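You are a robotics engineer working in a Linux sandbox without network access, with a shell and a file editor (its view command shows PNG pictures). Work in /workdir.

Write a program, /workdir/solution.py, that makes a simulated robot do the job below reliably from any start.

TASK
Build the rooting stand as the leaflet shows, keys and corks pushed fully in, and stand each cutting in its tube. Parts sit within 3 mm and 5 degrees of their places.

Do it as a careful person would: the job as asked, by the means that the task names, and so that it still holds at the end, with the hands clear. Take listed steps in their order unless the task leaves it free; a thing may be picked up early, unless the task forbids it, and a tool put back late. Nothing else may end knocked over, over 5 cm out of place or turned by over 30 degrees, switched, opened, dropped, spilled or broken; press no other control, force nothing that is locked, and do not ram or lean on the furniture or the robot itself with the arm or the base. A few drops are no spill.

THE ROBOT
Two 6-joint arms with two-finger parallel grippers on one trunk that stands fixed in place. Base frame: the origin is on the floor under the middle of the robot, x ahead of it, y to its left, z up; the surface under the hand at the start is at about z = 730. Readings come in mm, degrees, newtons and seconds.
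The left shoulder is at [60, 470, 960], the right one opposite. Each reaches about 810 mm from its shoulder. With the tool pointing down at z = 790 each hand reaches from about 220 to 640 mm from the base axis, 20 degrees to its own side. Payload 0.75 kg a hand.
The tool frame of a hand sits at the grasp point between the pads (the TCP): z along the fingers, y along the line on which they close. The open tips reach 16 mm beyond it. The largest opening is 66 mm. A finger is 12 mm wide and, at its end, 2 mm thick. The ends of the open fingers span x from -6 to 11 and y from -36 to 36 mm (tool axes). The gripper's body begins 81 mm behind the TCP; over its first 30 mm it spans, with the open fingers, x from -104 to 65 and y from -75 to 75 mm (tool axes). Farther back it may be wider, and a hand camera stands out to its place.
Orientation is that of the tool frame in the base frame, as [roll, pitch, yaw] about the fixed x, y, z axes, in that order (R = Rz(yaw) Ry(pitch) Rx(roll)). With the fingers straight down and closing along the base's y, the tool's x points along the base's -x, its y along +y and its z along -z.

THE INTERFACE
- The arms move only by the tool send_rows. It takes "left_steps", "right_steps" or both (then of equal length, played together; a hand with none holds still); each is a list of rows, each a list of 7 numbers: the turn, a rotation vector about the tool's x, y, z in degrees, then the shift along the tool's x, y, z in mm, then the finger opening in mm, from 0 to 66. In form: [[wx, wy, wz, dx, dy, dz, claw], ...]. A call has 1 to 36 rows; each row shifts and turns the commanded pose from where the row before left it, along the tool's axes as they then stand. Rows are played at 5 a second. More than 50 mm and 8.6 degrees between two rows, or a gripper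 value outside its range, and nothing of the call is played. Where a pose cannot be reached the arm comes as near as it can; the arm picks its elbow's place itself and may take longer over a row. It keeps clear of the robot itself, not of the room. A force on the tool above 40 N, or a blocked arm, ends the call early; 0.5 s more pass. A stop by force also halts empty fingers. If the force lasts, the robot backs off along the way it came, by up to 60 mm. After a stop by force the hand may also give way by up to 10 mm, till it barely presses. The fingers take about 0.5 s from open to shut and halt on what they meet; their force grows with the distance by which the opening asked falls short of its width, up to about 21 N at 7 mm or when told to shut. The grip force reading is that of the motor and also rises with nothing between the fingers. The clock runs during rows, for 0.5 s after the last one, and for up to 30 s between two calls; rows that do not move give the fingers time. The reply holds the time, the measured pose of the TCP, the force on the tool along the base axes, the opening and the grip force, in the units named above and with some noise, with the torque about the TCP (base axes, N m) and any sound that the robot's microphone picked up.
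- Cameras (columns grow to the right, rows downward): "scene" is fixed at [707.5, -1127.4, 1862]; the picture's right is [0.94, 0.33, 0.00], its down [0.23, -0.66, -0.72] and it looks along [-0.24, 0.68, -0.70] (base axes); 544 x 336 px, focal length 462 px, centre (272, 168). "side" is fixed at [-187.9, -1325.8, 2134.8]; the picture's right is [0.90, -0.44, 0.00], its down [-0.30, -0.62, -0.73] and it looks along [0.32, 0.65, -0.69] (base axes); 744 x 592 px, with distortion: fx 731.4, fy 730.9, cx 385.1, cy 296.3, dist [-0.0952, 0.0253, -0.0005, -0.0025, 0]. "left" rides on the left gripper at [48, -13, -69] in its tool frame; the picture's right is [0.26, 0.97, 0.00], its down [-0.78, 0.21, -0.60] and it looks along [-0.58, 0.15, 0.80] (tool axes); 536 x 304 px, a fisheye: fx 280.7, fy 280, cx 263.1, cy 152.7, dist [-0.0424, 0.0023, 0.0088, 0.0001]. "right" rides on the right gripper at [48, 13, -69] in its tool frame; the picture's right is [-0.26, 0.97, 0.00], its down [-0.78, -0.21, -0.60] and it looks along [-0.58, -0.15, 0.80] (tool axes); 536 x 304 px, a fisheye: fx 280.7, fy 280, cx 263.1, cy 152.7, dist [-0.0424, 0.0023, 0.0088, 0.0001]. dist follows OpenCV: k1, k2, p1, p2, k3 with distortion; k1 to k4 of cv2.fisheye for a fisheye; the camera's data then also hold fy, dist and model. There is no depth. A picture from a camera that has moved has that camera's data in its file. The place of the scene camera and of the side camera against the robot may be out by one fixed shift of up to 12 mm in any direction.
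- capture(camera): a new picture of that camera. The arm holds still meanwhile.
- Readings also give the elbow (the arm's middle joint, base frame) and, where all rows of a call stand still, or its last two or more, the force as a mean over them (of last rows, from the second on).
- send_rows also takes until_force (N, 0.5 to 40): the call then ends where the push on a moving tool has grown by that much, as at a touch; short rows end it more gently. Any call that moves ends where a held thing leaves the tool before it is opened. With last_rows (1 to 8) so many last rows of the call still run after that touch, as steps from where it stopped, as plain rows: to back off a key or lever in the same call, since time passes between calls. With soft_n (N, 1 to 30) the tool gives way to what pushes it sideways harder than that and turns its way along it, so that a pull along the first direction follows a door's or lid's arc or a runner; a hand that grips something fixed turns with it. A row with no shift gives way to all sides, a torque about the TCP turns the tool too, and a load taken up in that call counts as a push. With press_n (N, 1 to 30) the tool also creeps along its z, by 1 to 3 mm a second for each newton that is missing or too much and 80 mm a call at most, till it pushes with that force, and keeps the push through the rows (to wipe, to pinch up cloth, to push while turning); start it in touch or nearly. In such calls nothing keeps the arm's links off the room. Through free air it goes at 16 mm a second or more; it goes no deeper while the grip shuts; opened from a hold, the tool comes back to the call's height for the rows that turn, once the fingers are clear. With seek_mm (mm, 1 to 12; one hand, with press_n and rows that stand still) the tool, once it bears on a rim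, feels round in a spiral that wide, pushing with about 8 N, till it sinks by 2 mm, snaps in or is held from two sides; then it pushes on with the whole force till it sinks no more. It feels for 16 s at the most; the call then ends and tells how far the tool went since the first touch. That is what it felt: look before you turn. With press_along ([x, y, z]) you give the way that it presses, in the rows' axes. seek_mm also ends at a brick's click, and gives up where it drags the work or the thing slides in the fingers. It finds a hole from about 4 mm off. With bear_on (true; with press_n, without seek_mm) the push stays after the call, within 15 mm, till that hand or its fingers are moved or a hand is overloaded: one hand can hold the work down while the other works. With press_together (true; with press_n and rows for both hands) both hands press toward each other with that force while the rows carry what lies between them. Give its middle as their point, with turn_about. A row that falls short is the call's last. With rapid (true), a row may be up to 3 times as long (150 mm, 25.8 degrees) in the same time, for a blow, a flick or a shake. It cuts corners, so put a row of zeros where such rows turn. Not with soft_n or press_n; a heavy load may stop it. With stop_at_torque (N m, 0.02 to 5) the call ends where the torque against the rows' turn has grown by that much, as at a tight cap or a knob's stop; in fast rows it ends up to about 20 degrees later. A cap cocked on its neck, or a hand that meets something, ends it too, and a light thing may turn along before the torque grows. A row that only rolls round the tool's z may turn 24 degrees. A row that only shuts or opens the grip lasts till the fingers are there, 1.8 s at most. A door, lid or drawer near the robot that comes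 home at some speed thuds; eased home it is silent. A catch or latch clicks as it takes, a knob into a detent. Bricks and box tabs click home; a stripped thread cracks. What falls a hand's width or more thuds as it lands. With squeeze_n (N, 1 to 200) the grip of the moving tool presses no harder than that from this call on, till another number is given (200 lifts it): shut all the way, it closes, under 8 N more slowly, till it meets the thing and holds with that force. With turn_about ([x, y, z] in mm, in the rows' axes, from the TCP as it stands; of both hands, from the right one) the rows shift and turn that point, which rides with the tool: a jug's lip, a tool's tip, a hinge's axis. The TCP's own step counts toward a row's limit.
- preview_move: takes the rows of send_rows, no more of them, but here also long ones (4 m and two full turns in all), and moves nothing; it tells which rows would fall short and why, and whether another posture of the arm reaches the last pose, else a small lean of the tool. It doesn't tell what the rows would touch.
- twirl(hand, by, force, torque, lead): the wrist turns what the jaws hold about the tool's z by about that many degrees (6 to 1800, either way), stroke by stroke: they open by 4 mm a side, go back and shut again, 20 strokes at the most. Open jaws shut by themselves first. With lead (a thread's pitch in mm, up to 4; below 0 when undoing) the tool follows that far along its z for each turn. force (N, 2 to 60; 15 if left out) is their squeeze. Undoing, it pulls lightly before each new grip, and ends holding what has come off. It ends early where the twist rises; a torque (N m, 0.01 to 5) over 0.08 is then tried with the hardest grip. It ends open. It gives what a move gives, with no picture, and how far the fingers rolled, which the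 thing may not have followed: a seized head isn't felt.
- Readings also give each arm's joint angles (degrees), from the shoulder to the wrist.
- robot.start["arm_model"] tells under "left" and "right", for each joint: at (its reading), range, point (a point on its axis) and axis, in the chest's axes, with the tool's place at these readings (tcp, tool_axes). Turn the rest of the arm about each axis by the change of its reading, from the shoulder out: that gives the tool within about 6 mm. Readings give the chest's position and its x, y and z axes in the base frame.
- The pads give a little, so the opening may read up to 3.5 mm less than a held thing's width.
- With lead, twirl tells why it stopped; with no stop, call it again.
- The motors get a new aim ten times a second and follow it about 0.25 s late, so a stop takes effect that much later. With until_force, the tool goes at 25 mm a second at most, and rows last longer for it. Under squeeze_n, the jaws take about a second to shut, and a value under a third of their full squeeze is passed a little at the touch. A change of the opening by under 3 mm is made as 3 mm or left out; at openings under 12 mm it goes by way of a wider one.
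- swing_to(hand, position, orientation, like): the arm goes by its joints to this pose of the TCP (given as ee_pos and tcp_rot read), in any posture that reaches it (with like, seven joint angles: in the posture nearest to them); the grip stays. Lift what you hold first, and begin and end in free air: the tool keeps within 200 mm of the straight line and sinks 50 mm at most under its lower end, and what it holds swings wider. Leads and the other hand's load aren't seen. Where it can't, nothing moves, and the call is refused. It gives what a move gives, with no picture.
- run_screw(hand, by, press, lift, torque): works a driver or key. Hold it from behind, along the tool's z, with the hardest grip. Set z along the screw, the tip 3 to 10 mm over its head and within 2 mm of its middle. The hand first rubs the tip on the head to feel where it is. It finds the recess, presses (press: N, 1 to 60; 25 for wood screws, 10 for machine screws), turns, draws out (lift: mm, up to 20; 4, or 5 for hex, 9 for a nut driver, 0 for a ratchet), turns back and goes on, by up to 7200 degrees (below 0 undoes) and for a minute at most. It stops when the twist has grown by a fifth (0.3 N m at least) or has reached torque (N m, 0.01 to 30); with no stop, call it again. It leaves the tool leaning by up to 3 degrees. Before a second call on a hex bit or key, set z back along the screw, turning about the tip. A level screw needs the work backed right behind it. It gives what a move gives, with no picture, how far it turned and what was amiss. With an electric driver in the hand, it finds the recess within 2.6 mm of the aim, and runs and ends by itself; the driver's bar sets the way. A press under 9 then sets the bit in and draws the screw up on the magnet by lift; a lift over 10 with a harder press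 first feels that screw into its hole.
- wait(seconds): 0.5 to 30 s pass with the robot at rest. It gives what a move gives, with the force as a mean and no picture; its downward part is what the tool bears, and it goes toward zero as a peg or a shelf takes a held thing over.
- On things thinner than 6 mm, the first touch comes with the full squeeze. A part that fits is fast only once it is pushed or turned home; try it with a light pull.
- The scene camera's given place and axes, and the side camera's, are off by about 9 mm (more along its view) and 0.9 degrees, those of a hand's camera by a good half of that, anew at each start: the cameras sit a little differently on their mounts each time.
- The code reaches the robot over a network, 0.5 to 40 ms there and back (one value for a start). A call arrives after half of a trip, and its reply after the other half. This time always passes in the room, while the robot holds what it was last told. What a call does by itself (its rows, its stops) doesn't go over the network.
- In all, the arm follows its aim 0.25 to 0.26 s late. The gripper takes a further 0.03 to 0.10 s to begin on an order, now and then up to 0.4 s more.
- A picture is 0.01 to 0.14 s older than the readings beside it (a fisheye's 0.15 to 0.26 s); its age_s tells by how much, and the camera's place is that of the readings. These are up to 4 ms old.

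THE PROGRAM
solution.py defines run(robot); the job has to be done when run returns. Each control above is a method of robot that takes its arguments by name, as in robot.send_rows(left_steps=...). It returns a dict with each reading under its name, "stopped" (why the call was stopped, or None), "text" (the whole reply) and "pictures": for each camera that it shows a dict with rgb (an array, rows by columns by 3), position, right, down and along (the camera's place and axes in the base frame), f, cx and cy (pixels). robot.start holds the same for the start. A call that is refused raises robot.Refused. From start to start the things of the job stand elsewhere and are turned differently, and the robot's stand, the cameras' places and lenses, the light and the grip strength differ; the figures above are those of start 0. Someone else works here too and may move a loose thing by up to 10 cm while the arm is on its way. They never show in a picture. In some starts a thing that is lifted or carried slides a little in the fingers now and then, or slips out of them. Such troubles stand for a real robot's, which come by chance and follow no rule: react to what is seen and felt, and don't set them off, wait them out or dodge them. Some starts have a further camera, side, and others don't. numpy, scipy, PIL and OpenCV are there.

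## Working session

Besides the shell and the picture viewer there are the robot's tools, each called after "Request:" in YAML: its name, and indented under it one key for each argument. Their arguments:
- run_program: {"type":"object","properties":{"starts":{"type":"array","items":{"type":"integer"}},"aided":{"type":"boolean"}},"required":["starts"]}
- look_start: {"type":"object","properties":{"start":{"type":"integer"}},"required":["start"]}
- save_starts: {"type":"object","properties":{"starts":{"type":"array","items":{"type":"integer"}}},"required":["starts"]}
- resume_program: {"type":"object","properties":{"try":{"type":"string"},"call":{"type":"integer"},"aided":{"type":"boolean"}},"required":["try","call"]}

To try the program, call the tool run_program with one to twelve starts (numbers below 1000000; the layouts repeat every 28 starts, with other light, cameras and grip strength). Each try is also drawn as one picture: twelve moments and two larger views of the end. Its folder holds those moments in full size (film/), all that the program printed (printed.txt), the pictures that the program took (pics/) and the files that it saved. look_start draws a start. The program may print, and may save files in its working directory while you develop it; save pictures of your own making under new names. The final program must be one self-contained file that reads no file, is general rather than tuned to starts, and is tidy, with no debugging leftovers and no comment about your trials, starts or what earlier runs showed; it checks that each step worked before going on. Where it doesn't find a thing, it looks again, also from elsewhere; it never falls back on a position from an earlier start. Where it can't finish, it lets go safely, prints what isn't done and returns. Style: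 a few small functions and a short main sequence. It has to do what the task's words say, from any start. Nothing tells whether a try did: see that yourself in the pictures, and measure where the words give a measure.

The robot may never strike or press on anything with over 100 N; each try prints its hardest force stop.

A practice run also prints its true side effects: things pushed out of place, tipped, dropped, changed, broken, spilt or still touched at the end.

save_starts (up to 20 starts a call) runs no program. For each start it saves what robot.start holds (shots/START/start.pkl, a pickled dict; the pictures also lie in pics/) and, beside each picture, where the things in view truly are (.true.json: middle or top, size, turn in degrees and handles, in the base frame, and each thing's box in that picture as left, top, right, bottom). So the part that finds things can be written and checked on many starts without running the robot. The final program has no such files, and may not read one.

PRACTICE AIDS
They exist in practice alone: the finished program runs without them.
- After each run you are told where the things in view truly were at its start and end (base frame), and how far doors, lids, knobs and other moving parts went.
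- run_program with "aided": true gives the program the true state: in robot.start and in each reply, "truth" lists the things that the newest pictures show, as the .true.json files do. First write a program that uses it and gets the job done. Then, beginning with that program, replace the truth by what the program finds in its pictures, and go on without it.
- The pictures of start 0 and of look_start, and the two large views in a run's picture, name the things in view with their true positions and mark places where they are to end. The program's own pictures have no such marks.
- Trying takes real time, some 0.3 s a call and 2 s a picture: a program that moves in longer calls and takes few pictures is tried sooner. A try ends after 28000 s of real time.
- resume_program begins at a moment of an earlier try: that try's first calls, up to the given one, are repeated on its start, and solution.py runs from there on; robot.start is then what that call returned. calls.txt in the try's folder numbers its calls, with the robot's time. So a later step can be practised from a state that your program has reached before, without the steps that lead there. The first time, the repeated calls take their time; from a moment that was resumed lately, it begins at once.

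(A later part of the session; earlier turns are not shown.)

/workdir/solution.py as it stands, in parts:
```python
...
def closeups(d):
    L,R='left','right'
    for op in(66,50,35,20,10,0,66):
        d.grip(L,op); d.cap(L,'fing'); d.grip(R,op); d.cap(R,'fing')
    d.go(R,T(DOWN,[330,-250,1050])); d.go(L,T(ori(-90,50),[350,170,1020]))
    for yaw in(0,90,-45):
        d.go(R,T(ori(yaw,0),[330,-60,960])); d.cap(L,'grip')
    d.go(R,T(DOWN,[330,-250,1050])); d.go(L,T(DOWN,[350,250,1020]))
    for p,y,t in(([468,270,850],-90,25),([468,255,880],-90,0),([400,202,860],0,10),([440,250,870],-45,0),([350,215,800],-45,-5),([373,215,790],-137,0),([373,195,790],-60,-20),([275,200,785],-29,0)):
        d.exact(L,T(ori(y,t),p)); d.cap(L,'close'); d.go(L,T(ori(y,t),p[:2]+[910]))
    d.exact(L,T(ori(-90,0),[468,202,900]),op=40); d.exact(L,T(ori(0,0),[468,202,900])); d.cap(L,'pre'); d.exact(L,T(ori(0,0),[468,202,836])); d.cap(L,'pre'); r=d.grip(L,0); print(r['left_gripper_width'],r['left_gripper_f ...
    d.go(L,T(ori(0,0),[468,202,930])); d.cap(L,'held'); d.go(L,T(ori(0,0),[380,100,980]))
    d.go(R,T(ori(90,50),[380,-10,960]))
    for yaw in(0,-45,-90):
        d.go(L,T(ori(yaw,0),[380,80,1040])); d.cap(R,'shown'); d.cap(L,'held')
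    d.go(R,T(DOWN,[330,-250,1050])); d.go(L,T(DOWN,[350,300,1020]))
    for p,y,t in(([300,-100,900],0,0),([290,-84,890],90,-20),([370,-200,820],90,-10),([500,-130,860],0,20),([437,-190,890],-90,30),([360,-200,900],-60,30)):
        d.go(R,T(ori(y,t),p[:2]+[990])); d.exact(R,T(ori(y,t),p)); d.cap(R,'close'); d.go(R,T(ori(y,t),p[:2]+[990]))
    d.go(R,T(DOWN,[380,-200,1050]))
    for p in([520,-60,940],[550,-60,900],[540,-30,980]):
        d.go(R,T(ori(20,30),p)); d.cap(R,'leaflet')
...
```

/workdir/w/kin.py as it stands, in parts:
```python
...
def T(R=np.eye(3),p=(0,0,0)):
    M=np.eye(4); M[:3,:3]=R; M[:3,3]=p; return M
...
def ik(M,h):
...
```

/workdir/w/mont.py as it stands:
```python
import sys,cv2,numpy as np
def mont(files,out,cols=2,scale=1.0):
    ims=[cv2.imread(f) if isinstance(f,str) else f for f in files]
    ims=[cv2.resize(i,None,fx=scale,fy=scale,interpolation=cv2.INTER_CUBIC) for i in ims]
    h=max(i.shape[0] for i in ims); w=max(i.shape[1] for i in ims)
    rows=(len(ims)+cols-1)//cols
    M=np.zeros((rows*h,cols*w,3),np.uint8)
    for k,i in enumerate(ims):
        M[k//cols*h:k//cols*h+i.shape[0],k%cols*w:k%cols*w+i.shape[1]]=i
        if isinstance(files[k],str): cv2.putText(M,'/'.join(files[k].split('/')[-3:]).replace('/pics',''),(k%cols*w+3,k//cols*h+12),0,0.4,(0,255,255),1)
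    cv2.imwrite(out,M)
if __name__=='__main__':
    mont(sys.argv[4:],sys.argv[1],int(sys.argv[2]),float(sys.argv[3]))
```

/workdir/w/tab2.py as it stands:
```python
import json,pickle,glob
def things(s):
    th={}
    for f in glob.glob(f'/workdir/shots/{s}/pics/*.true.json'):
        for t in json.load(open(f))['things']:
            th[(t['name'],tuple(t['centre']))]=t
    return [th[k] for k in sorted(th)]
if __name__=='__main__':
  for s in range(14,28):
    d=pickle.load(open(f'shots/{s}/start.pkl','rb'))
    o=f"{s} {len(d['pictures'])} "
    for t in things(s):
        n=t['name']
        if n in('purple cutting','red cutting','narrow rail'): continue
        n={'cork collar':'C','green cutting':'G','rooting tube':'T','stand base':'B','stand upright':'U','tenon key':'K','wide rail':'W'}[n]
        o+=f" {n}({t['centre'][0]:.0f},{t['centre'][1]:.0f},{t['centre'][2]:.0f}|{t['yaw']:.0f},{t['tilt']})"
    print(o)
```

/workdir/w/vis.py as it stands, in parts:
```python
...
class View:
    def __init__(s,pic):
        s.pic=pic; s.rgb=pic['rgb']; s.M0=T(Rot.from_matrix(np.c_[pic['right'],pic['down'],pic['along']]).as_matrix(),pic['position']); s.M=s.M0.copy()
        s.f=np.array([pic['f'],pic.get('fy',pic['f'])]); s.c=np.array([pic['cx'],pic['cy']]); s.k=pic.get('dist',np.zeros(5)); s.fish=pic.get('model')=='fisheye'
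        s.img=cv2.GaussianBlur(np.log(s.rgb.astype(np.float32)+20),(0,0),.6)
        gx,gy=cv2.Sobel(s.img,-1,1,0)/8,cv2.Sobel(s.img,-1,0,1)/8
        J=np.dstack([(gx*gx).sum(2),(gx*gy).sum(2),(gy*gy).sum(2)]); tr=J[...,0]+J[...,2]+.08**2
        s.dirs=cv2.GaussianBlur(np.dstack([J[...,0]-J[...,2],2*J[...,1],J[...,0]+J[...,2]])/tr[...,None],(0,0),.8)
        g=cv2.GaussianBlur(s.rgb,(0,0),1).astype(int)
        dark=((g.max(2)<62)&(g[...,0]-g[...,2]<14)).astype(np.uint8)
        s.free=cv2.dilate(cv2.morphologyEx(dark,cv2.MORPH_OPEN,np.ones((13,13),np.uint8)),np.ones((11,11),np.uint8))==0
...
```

View /workdir/w/a.png

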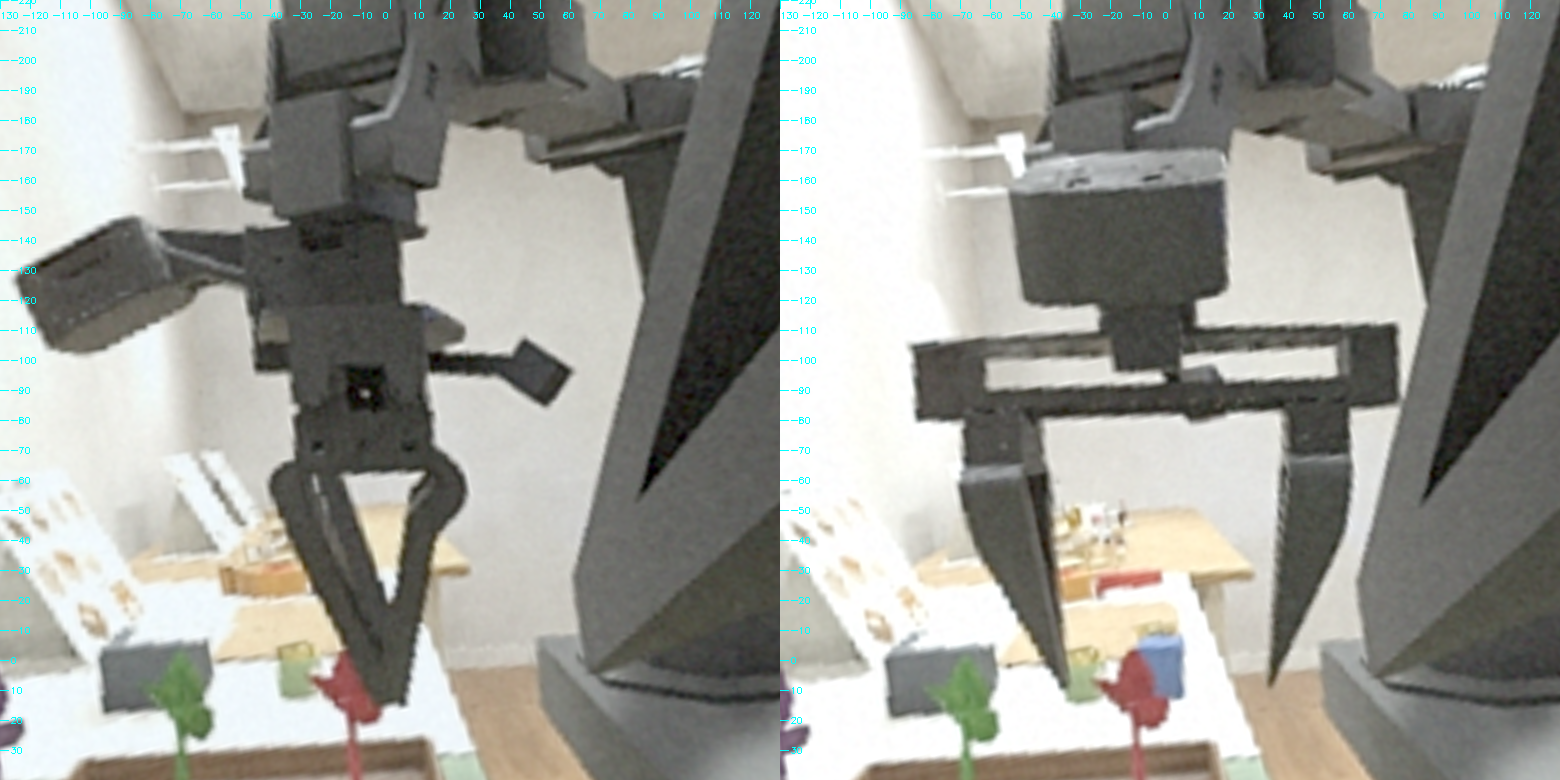

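```bash
cd /workdir; mkdir -p src; cat > src/a_geom.py <<'E'
"""Builds the rooting stand: finds the parts with the hand cameras and fits them one by one.

Lengths are in mm and angles in radians; a pose is a 4x4 matrix in the robot's base frame.
"""
import itertools

import cv2
import numpy as np
from scipy.spatial import ConvexHull
from scipy.spatial.transform import Rotation

DEG = np.pi / 180
TABLE = 730.0


# ---------------------------------------------------------------- poses

def pose(turn=(0, 0, 0), place=(0, 0, 0)):
    """Pose from a rotation (vector or matrix) and a place."""
    M = np.eye(4)
    M[:3, :3] = turn if np.ndim(turn) == 2 else cv2.Rodrigues(np.array(turn, float))[0]
    M[:3, 3] = place
    return M


def shift(x=0, y=0, z=0):
    return pose(place=(x, y, z))


def turn(x=0, y=0, z=0):
    return pose((x, y, z))


def inv(M):
    return pose(M[:3, :3].T, -M[:3, :3].T @ M[:3, 3])


def apply(M, points):
    return np.asarray(points) @ M[:3, :3].T + M[:3, 3]


def rotvec(M):
    return Rotation.from_matrix(M[:3, :3]).as_rotvec()


def unit(v):
    return v / (np.linalg.norm(v, axis=-1, keepdims=True) + 1e-9)


def adjoint(M):
    """Takes a small (shift, turn) in the frame M to one about the base origin."""
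    R = M[:3, :3]
    A = np.zeros((6, 6))
    A[:3, :3] = A[3:, 3:] = R
    A[:3, 3:] = np.cross(M[:3, 3], R.T).T
    return A


class Slack:
    """An uncertain small shift and turn in a chain of poses, with its spread in mm and degrees."""

    def __init__(self, mm=0, degrees=0):
        self.x = np.zeros(6)
        self.spread = np.r_[np.ones(3) * mm, np.ones(3) * degrees * DEG]

    @property
    def pose(self):
        return pose(self.x[3:], self.x[:3])


def follow(chain):
    """The pose at the end of a chain of poses and slacks, and the frame of each slack."""
    M, frames = np.eye(4), {}
    for link in chain:
        if isinstance(link, Slack):
            M = frames[link] = M @ link.pose
        else:
            M = M @ link
    return M, frames


# ---------------------------------------------------------------- shapes

def box(x0, x1, y0, y1, z0, z1):
    return np.array(list(itertools.product((x0, x1), (y0, y1), (z0, z1))), float)


def squared(*levels):
    """Corners of a piece given by (z, half length, half width) at some heights."""
    return np.concatenate([box(-a, a, -b, b, z, z)[::2] for z, a, b in levels])


def turned(*levels):
    """Corners of a round piece given by (z, radius) at some heights."""
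    a = np.arange(32) * np.pi / 16
    return np.concatenate([np.c_[r * np.cos(a), r * np.sin(a), z + 0 * a] for z, r in levels])


def hull_edges(hull, step=2.5):
    """Rows of (point, direction, the normals of both faces) along the edges of a convex piece."""
    rows = []
    for i, k in np.ndindex(hull.neighbors.shape):
        j = hull.neighbors[i, k]
        n1, n2 = hull.equations[i, :3], hull.equations[j, :3]
        if i < j and n1 @ n2 < .9995:
            a, b = hull.points[np.delete(hull.simplices[i], k)]
            n = max(1, round(np.linalg.norm(b - a) / step))
            along = a + (np.arange(n)[:, None] + .5) / n * (b - a)
            rows.append(np.c_[along, np.tile(np.r_[unit(b - a), n1, n2], (n, 1))])
    return np.concatenate(rows)


class Solid:
    """Convex pieces less convex holes, with points along the edges that a camera may see."""

    def __init__(self, pieces, holes=()):
        hulls = [ConvexHull(p) for p in (*pieces, *holes)]
        planes = [np.unique(h.equations.round(5), axis=0) for h in hulls]
        self.pieces, self.holes = planes[:len(pieces)], planes[len(pieces):]
        self.corners = np.concatenate(pieces)
        self.low, self.high = self.corners.min(0), self.corners.max(0)
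        edges = [hull_edges(h) for h in hulls]
        outer = np.concatenate([np.full(len(e), i < len(pieces)) for i, e in enumerate(edges)])
        P, D, N1, N2 = np.split(np.concatenate(edges), 4, 1)
        around = np.arange(16) * np.pi / 8 + .1
        filled = sum(self.distance(P + .3 * (np.cos(a) * N1 + np.sin(a) * np.cross(D, N1))) < 0 for a in around)
        smooth = (N1 * N2).sum(1) > .93
        keep = np.where(smooth, outer & (abs(self.distance(P)) < .05), filled % 8 > 0)
        self.P, self.D, self.N1, self.N2, self.smooth = (a[keep] for a in (P, D, N1, N2, smooth))
        self.jutting = (outer & (filled < 8) | smooth)[keep]

    def distance(self, points):
        """Signed distance of points from the surface (never too large)."""
        flat = points.reshape(-1, 3).T
        d = np.min([(p[:, :3] @ flat + p[:, 3:]).max(0) for p in self.pieces], 0)
        for p in self.holes:
            d = np.maximum(d, -(p[:, :3] @ flat + p[:, 3:]).max(0))
        return d.reshape(points.shape[:-1])

    def hides(self, points, eye):
        """Which points lie behind this solid, seen from the eye."""
        u = unit(eye - points) + 1e-9
        a, b = (self.low - points) / u, (self.high - points) / u
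        near = np.maximum(np.minimum(a, b).max(1), .4)
        far = np.minimum(np.maximum(a, b).min(1), np.linalg.norm(eye - points, axis=1))
        hit = far > near + .3
        if hit.any():
            t = near[hit, None] + (far - near)[hit, None] * np.linspace(.1, .99, 14) ** 1.6
            hit[hit] = self.distance(points[hit, None] + u[hit, None] * t[..., None]).min(1) < -.03
        return hit

    def outline(self, eye):
        """Points and directions of the edges and rounded outlines that face the eye."""
        a, b = ((eye - self.P) * self.N1).sum(1), ((eye - self.P) * self.N2).sum(1)
        keep = np.where(self.smooth, a * b < 0, ~self.jutting | (a > 0) | (b > 0))
        return self.P[keep], self.D[keep]
E
cat > src/c_view.py <<'E'


# ---------------------------------------------------------------- pictures

class View:
    """A hand camera's picture, with the chain of poses that leads to the hand."""

    def __init__(self, picture, hand_chain, mount, opening):
        self.hand_slack = Slack(1, .2)
        self.hand_chain = [*hand_chain, self.hand_slack]
        self.chain = [*self.hand_chain, *mount]
        self.opening = opening
        self.focal = np.array([picture["f"], picture["fy"]])
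        self.centre = np.array([picture["cx"], picture["cy"]])
        self.lens = np.r_[picture["dist"][::-1], 1]
        self.rgb = cv2.GaussianBlur(picture["rgb"].astype(np.float32), (0, 0), .6)
        self.update()
        self.mask_fingers()

    def update(self):
        self.pose = follow(self.chain)[0]
        self.hand = follow(self.hand_chain)[0]
        self.eye = self.pose[:3, 3]

    def mask_fingers(self):
        """Marks the pixels that neither a finger nor the picture's border spoils."""
        self.free = np.zeros(self.rgb.shape[:2], np.uint8)
        self.free[4:-4, 4:-4] = 1
        for M, piece in itertools.product(finger_poses(self.opening), FINGER_PIECES):
            pixels = self.project(apply(self.hand @ M, piece))
            cv2.fillConvexPoly(self.free, cv2.convexHull(pixels.round().astype(np.int32)), 0)
        self.free = cv2.erode(self.free, np.ones((7, 7), np.uint8))

    def project(self, points):
        C = (points - self.eye) @ self.pose[:3, :3]
        r = np.hypot(C[..., 0], C[..., 1]) + 1e-9
        a = np.minimum(np.arctan2(r, C[..., 2]), 1.5)
        return C[..., :2] * (a * np.polyval(self.lens, a * a) / r)[..., None] * self.focal + self.centre

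    def ray(self, pixels):
        u = (pixels - self.centre) / self.focal
        a = bent = np.linalg.norm(u, axis=-1, keepdims=True)
        for _ in range(5):
            a = bent / np.polyval(self.lens, a * a)
        return np.concatenate([unit(u) * np.sin(a), np.cos(a)], -1) @ self.pose[:3, :3].T

    def normals(self, points, directions):
        """Pixels of edge points, and the picture directions across the edges."""
        pixels = self.project(points)
        return pixels, unit(self.project(points + .2 * directions) - pixels)[..., ::-1] * [1, -1]

    def edge_offsets(self, pixels, across, reach):
        """How far across each expected edge the picture has one, and how sure that is."""
        s = np.linspace(-1, 1, 25) * max(3.5, 2.5 * reach)
        line = pixels[:, None] + across[:, None] * s[:, None]
        colours = sum(sample(self.rgb, line + t * across[:, None, ::-1] * [1, -1]) for t in (-1.3, 0, 1.3)) / 3
        slope = np.linalg.norm(colours[:, 2:] - colours[:, :-2], axis=2) / (s[2] - s[0])
        a, b, c = slope[:, :-2], slope[:, 1:-1], slope[:, 2:]
        at = s[2:-2] + (s[1] - s[0]) * np.clip((a - c) / np.minimum(2 * (a - 2 * b + c), -1e-9), -1, 1)
        contrast = (b / (colours[:, 2:-2].mean(2) + 25)) ** 2
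        weight = ((b > a) & (b >= c)) * contrast / (contrast + .007) * np.exp(-.5 * (at / reach) ** 2)
        total = weight.sum(1) + 1e-9
        return (weight * at).sum(1) / total, total / (total + .15)


def sample(image, pixels):
    """The image's values at any array of pixels; zero outside."""
    flat = np.zeros((-(-pixels[..., 0].size // 1024), 1024, 2), np.float32)
    flat.reshape(-1, 2)[:pixels[..., 0].size] = pixels.reshape(-1, 2)
    values = cv2.remap(image, flat, None, cv2.INTER_LINEAR).reshape(-1, *image.shape[2:])
    return values[:pixels[..., 0].size].reshape(*pixels.shape[:-1], *image.shape[2:])


def seen_edges(view, part, others):
    """The part's edge points and directions that nothing hides in this view."""
    M = part.pose_in(view)
    P, D = part.solid.outline(apply(inv(M), view.eye))
    keep = sample(view.free, view.project(apply(M, P))) > 0
    for other in others:
        if keep.any() and not other.kind.glass:
            back = inv(other.pose_in(view))
            keep[keep] = ~other.solid.hides(apply(back @ M, P[keep]), apply(back, view.eye))
    return P[keep], D[keep]


def adjust(views, parts, slacks, others=(), reaches=(3, 2, 2, 1.5, 1.5, 1, 1, 1)):
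    """Sets the slacks so that the parts' edges meet those in the pictures; gives each part's match (0 to 1)."""
    columns = {s: slice(6 * i, 6 * i + 6) for i, s in enumerate(slacks)}
    spread = np.concatenate([s.spread for s in slacks]) + 1e-6
    for step, reach in enumerate(reaches):
        if step % 3 == 0:
            edges = {(v, p): seen_edges(v, p, {*parts, *others}) for v in views for p in parts}
        H, g = np.diag(spread ** -2), -np.concatenate([s.x for s in slacks]) / spread ** 2
        found = {p: [np.zeros(3)] for p in parts}
        for (view, part), (P, D) in edges.items():
            if len(P) < 6:
                continue
            M, part_frames = follow(part.chain_in(view))
            P = apply(M, P)
            pixels, across = view.normals(P, D @ M[:3, :3].T)
            offset, weight = view.edge_offsets(pixels, across, reach)
            found[part].append(weight * np.exp(-.5 * offset ** 2))
            pull = np.stack([((view.project(P + e) - pixels) * across).sum(1) for e in np.eye(3) * .01], 1) / .01
            A = np.zeros((6, len(g)))
            for sign, frames in ((1, part_frames), (-1, follow(view.chain)[1])):
                for slack in frames.keys() & columns.keys():
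                    A[:, columns[slack]] += sign * adjoint(frames[slack])
            J = np.c_[pull, np.cross(P, pull)]
            weighted = J.T * weight / (1 + reach) ** 2
            H += A.T @ (weighted @ J) @ A
            g += A.T @ (weighted @ offset)
        change = np.linalg.solve(H * spread * spread[:, None], g * spread) * spread
        for slack in slacks:
            slack.x = slack.x + change[columns[slack]]
        for view in views:
            view.update()
    return {p: np.concatenate(w).mean() for p, w in found.items()}
E
cat > w/geo.py <<'E'
import sys,pickle,time,types; sys.path.insert(0,'/workdir/w')
exec(open('/workdir/src/a_geom.py').read()); exec(open('/workdir/src/c_view.py').read())
import kin
from mont import mont
np.set_printoptions(precision=2,suppress=True,linewidth=170)
class P_:
    def __init__(s,solid,M,mm=0,deg=0,hand=False,glass=False): s.solid=solid; s.M=M; s.slack=Slack(mm,deg); s.hand=hand; s.kind=types.SimpleNamespace(glass=glass)
    def chain_in(s,v): return (v.hand_chain+[s.M(v)] if s.hand else [s.M,s.slack])
    def pose_in(s,v): return follow(s.chain_in(v))[0]
def finger_poses(o): return [shift(y=o/2),shift(y=-o/2)@np.diag([1,-1,1,1.])]
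FINGER_PIECES=[]
class Cal:
    def __init__(s,h): s.h=h; s.j=[Slack(0,np.eye(3)[a]*d) for a,d in zip((2,1,1,2,1,2),(.4,.4,.4,1,1.5,3))]; s.m=Slack(4,.4); s.X=None
    def view(s,r):
        h=s.h; pic=r['pictures'][h]; M=kin.pose(r,h); q=kin.ik(M,h); F=kin.frames(q,h)
        C=pose(Rotation.from_matrix(np.c_[pic['right'],pic['down'],pic['along']]).as_matrix(),pic['position'])
        if s.X is None: s.X=inv(M)@C
        ch=[];A=np.eye(4)
        for f,j in zip(F,s.j): ch+=[inv(A)@f,j]; A=f
        return View(pic,ch+[inv(A)@C@inv(s.X)],[s.X,s.m],r[h+'_gripper_width'])
def draw(v,parts,scale=2,gamma=.7):
    im=cv2.resize((255*(v.rgb[...,::-1]/255)**gamma).astype(np.uint8),None,fx=scale,fy=scale,interpolation=cv2.INTER_CUBIC)
    for p in parts:
        P,_=seen_edges(v,p,parts)
        for u in (v.project(apply(p.pose_in(v),P))+.5)*scale-.5: cv2.circle(im,(int(round(u[0])),int(round(u[1]))),1 if scale>2 else 0,(255,255,0),-1)
    return im
def fitshape(make,x,views,parts,slacks,prior=3,iters=4,others=()):
    """make(x)->list of solids for parts; alternates adjust and a linear step on x"""
    x=np.array(x,float); x0=x.copy()
    for it in range(iters):
        for p,S in zip(parts,make(x)): p.solid=S
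        reach=2.5 if it<iters/2 else 1
        if slacks: m=adjust(views,parts+list(others),slacks,reaches=(reach,)*3)
        alt=[make(x+e) for e in np.eye(len(x))*.05]; H=np.diag(np.ones(len(x))/np.square(prior)); g=(x0-x)/np.square(prior)
        from scipy.spatial import cKDTree
        for k,p in enumerate(parts):
            tr=[cKDTree(np.c_[a[k].P,3*abs(a[k].D)]) for a in alt]
            for v in views:
                P,D=seen_edges(v,p,parts+list(others))
                if len(P)<3: continue
                M=p.pose_in(v); px,n=v.normals(apply(M,P),D@M[:3,:3].T); d,w=v.edge_offsets(px,n,reach)
                J=[]
                for a,t in zip(alt,tr):
                    dd,i=t.query(np.c_[P,3*abs(D)]); J.append(((v.project(apply(M,a[k].P[i]))-px)*n).sum(1)/.05*(dd<.15))
                J=np.array(J); H+=(J*w)@J.T; g+=(J*w)@d
        x+=np.linalg.solve(H,g)
    for p,S in zip(parts,make(x)): p.solid=S
    return x,np.sqrt(np.diag(np.linalg.inv(H)))
E
cat > w/fing.py <<'E'
exec(open('/workdir/w/geo.py').read())
import tab2
def finger(x):
    xa,za,xb,zb,y0,t0,xi0,xi1,yi,yo=x
    return Solid([np.array([[xa,y0,za],[xb,y0,zb],[xa,y0+t0,za],[xb,y0+t0,zb],[xi0,yi,-30],[xi1,yi,-30],[xi0,yo,-30],[xi1,yo,-30]])])
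def make(x):
    S=finger(x); k=(S.P[:,2]>-28)
    for a in('P','D','N1','N2','smooth','jutting'): setattr(S,a,getattr(S,a)[k])
    return [S,S]
x=[5.5,15.5,-5.5,16,0,1,-14,14,4,18]
parts=[P_(S,(lambda v,i=i:finger_poses(v.opening)[i]),hand=True) for i,S in enumerate(make(x))]
V=[];cals=[]
def snap(vs,c):
    best=[]
    for d in itertools.product(*[(-6,-3,0,3,6)]*3):
        c.m.x=np.r_[d,0,0,0.]; sc=0
        for v in vs[:1]:
            v.update()
            for p in parts:
                M=p.pose_in(v); P,D=p.solid.outline(apply(inv(M),v.eye)); px,n=v.normals(apply(M,P),D@M[:3,:3].T); ctr=v.project(apply(M,[0,5,-15.])); n=n*np.sign(((px-ctr)*n).sum(1))[:,None]
                a,b=sample(v.rgb,px+5*n).max(1),sample(v.rgb,px-5*n).max(1); sc+=(np.clip(a,50,80)-np.clip(b,50,80)).mean()
        best.append((sc,d))
    c.m.x=np.r_[max(best)[1],0,0,0.]
    for v in vs: v.update()
    return adjust(vs,parts,[c.m],reaches=(6,6,4,4,3,3,2,2,1))
for s in range(28):
    d=pickle.load(open(f'shots/{s}/start.pkl','rb'))
    for h in kin.SH:
        c=Cal(h); vs=[c.view(d)]
        if s==21: vs=[c.view(r) for r in pickle.load(open('runs/006_start21/log.pkl','rb')) if r['kind']=='cap' and r['tag']=='fing' and r['hand']==h and r[h+'_gripper_width']>15]
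        m=snap(vs,c); V+=vs; c.vs=vs; cals.append(c)
for it in range(14):
    x,sd=fitshape(make,x,V,parts,[],iters=1 if it<8 else 2,prior=1)
    ms=[np.mean(list(adjust(c.vs,parts,[c.m],reaches=(2,1.5,1)).values())) for c in cals]
    off=np.array([c.X[:3,:3]@c.m.x[:3] for c in cals]); mu=np.median(off,0)
    x[[0,2,6,7]]-=mu[0]; x[[1,3]]-=mu[2]
    for c in cals:
        c.m.x[:3]-=c.X[:3,:3].T@(mu*[1,0,1])
        for v in c.vs: v.update()
    for p,S in zip(parts,make(x)): p.solid=S
    if it%3==1: print(x,np.mean(ms).round(2),mu,off.std(0))
print(sd,np.array(ms),np.mean([c.X[:3,3] for c in cals[::2]],0),np.std([c.X[:3,3] for c in cals[::2]],0))
mont([draw(v,parts,1) for v in V[:6]+cals[42].vs[1:4]+cals[43].vs[1:4]],'w/a.png',3)
E
time python3 w/fing.py
```

```text
[  8.25  19.89  -2.38  21.13   0.28  -0.06 -12.79  17.47   3.35  18.98] 0.53 [-0.44 -0.14 -1.1 ] [4.41 2.53 3.61]
[  9.06  16.47  -0.82  18.36  -0.61   0.3  -15.17  18.03   3.35  20.67] 0.63 [-0.09  0.18  0.91] [4.42 2.41 3.76]
[  9.82  13.18  -0.39  15.4   -0.67  -0.12 -15.75  17.85   3.32  20.51] 0.68 [-0.07  0.25  0.42] [4.48 2.42 3.95]
[  9.72  13.62  -0.39  14.41  -0.77   0.62 -15.73  17.87   3.29  20.23] 0.7 [-0.02  0.23 -0.04] [4.47 2.42 3.96]
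[  9.62  13.98  -0.54  14.7   -0.65   0.61 -16.01  17.82   3.44  20.52] 0.7 [ 0.    0.19 -0.  ] [4.49 2.42 3.97]
[0.04 0.1  0.05 0.11 0.03 0.07 0.07 0.02 0.03 0.08] [0.7  0.76 0.71 0.48 0.68 0.74 0.68 0.72 0.69 0.75 0.75 0.76 0.72 0.76 0.72 0.75 0.75 0.72 0.63 0.65 0.68 0.75 0.74 0.76 0.59 0.63 0.73 0.66 0.67 0.73 0.7  0.72 0.73
 0.7  0.73 0.63 0.68 0.73 0.56 0.73 0.73 0.74 0.71 0.55 0.74 0.74 0.72 0.74 0.6  0.67 0.72 0.72 0.73 0.71 0.71 0.72] [ 47.85 -12.56 -70.14] [0.52 0.33 0.57]
real	0m19.947s
user	0m19.886s
sys	0m0.188s
```

View /workdir/w/a.png

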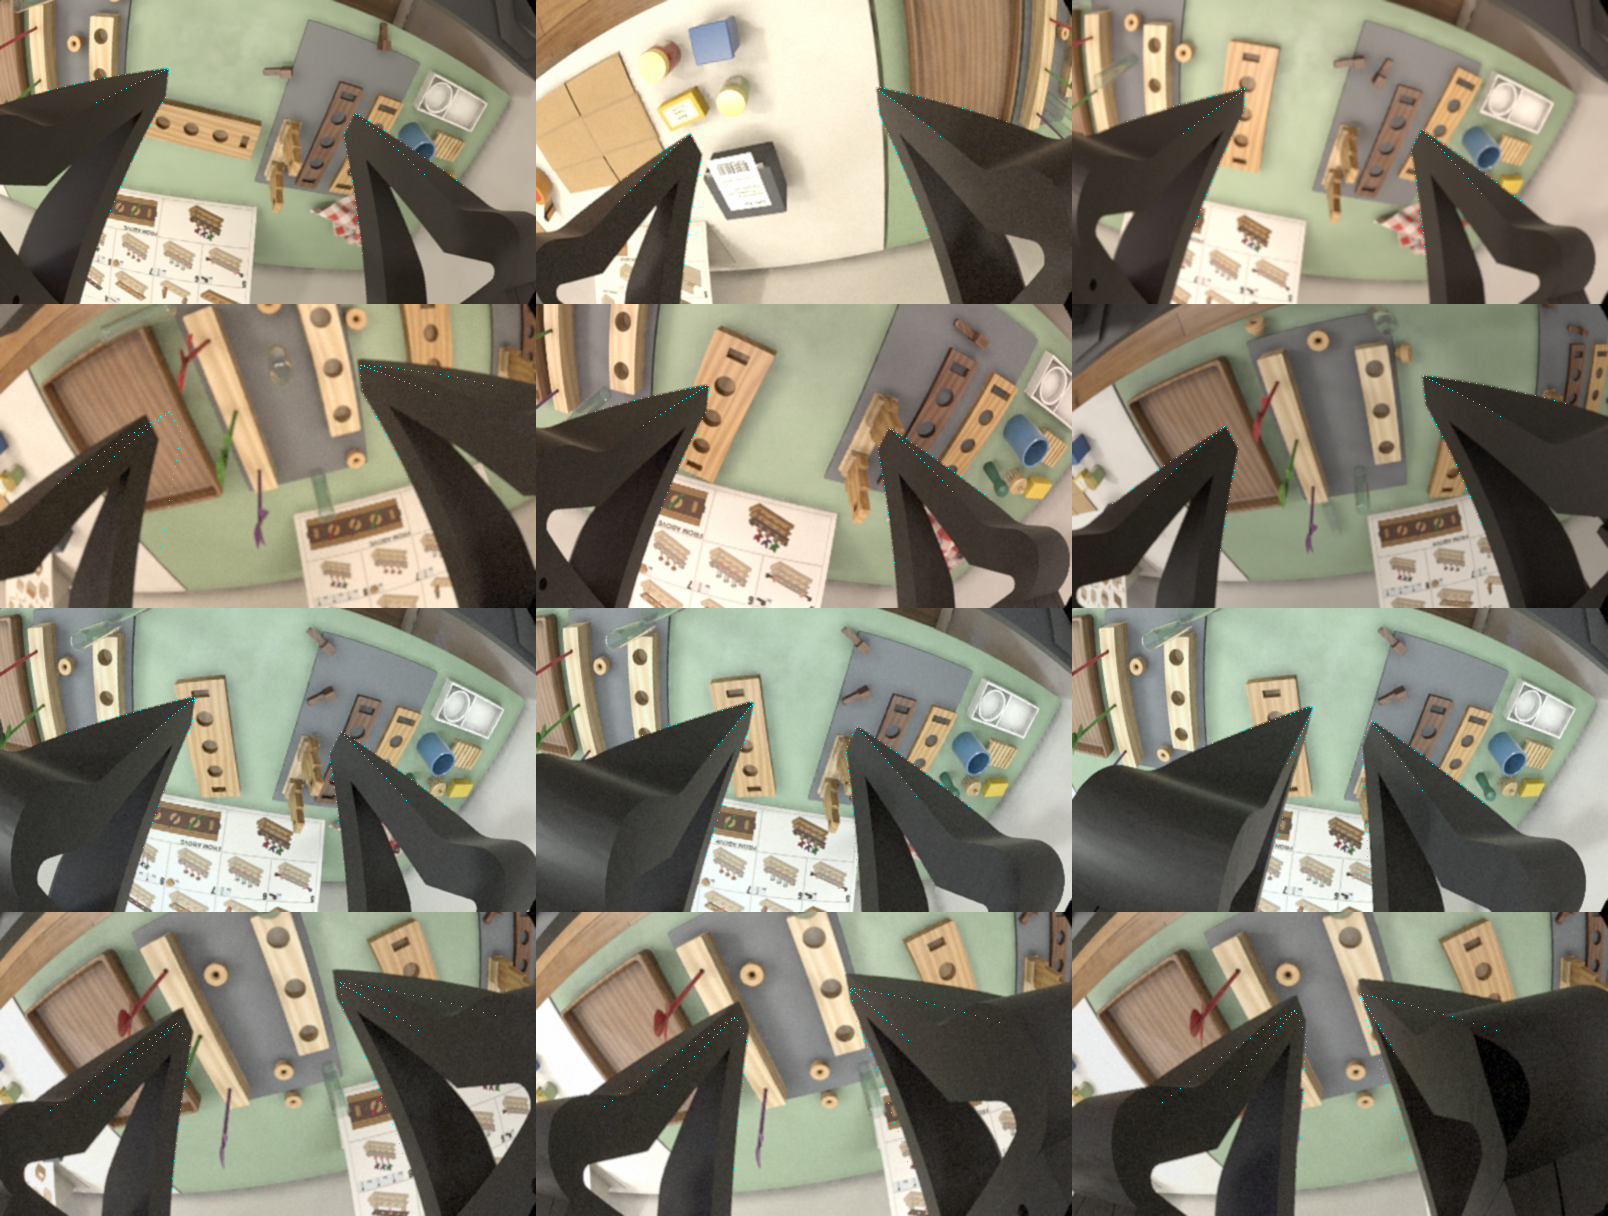

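```bash
cd /workdir; ls; ls w src runs; wc -l w/*.py src/*.py
```

```text
pics
runs
shots
solution.py
src
start0
w
runs:
002_start1
004_start0
005_start0
005_start5
006_start0
006_start21

src:
a_geom.py
c_view.py

w:
__pycache__
a.png
an1.py
an2.py
an3.py
an4.py
an5.py
an6.py
b.png
c.png
cal.pkl
dev.py
fing.py
geo.py
kin.py
mont.py
plot.py
tab.py
tab2.py
vis.py
   22 w/an1.py
   20 w/an2.py
   18 w/an3.py
   35 w/an4.py
    8 w/an5.py
   25 w/an6.py
   25 w/dev.py
   43 w/fing.py
   48 w/geo.py
   49 w/kin.py
   13 w/mont.py
   13 w/plot.py
   10 w/tab.py
   17 w/tab2.py
  144 w/vis.py
  156 src/a_geom.py
  117 src/c_view.py
  763 total
```

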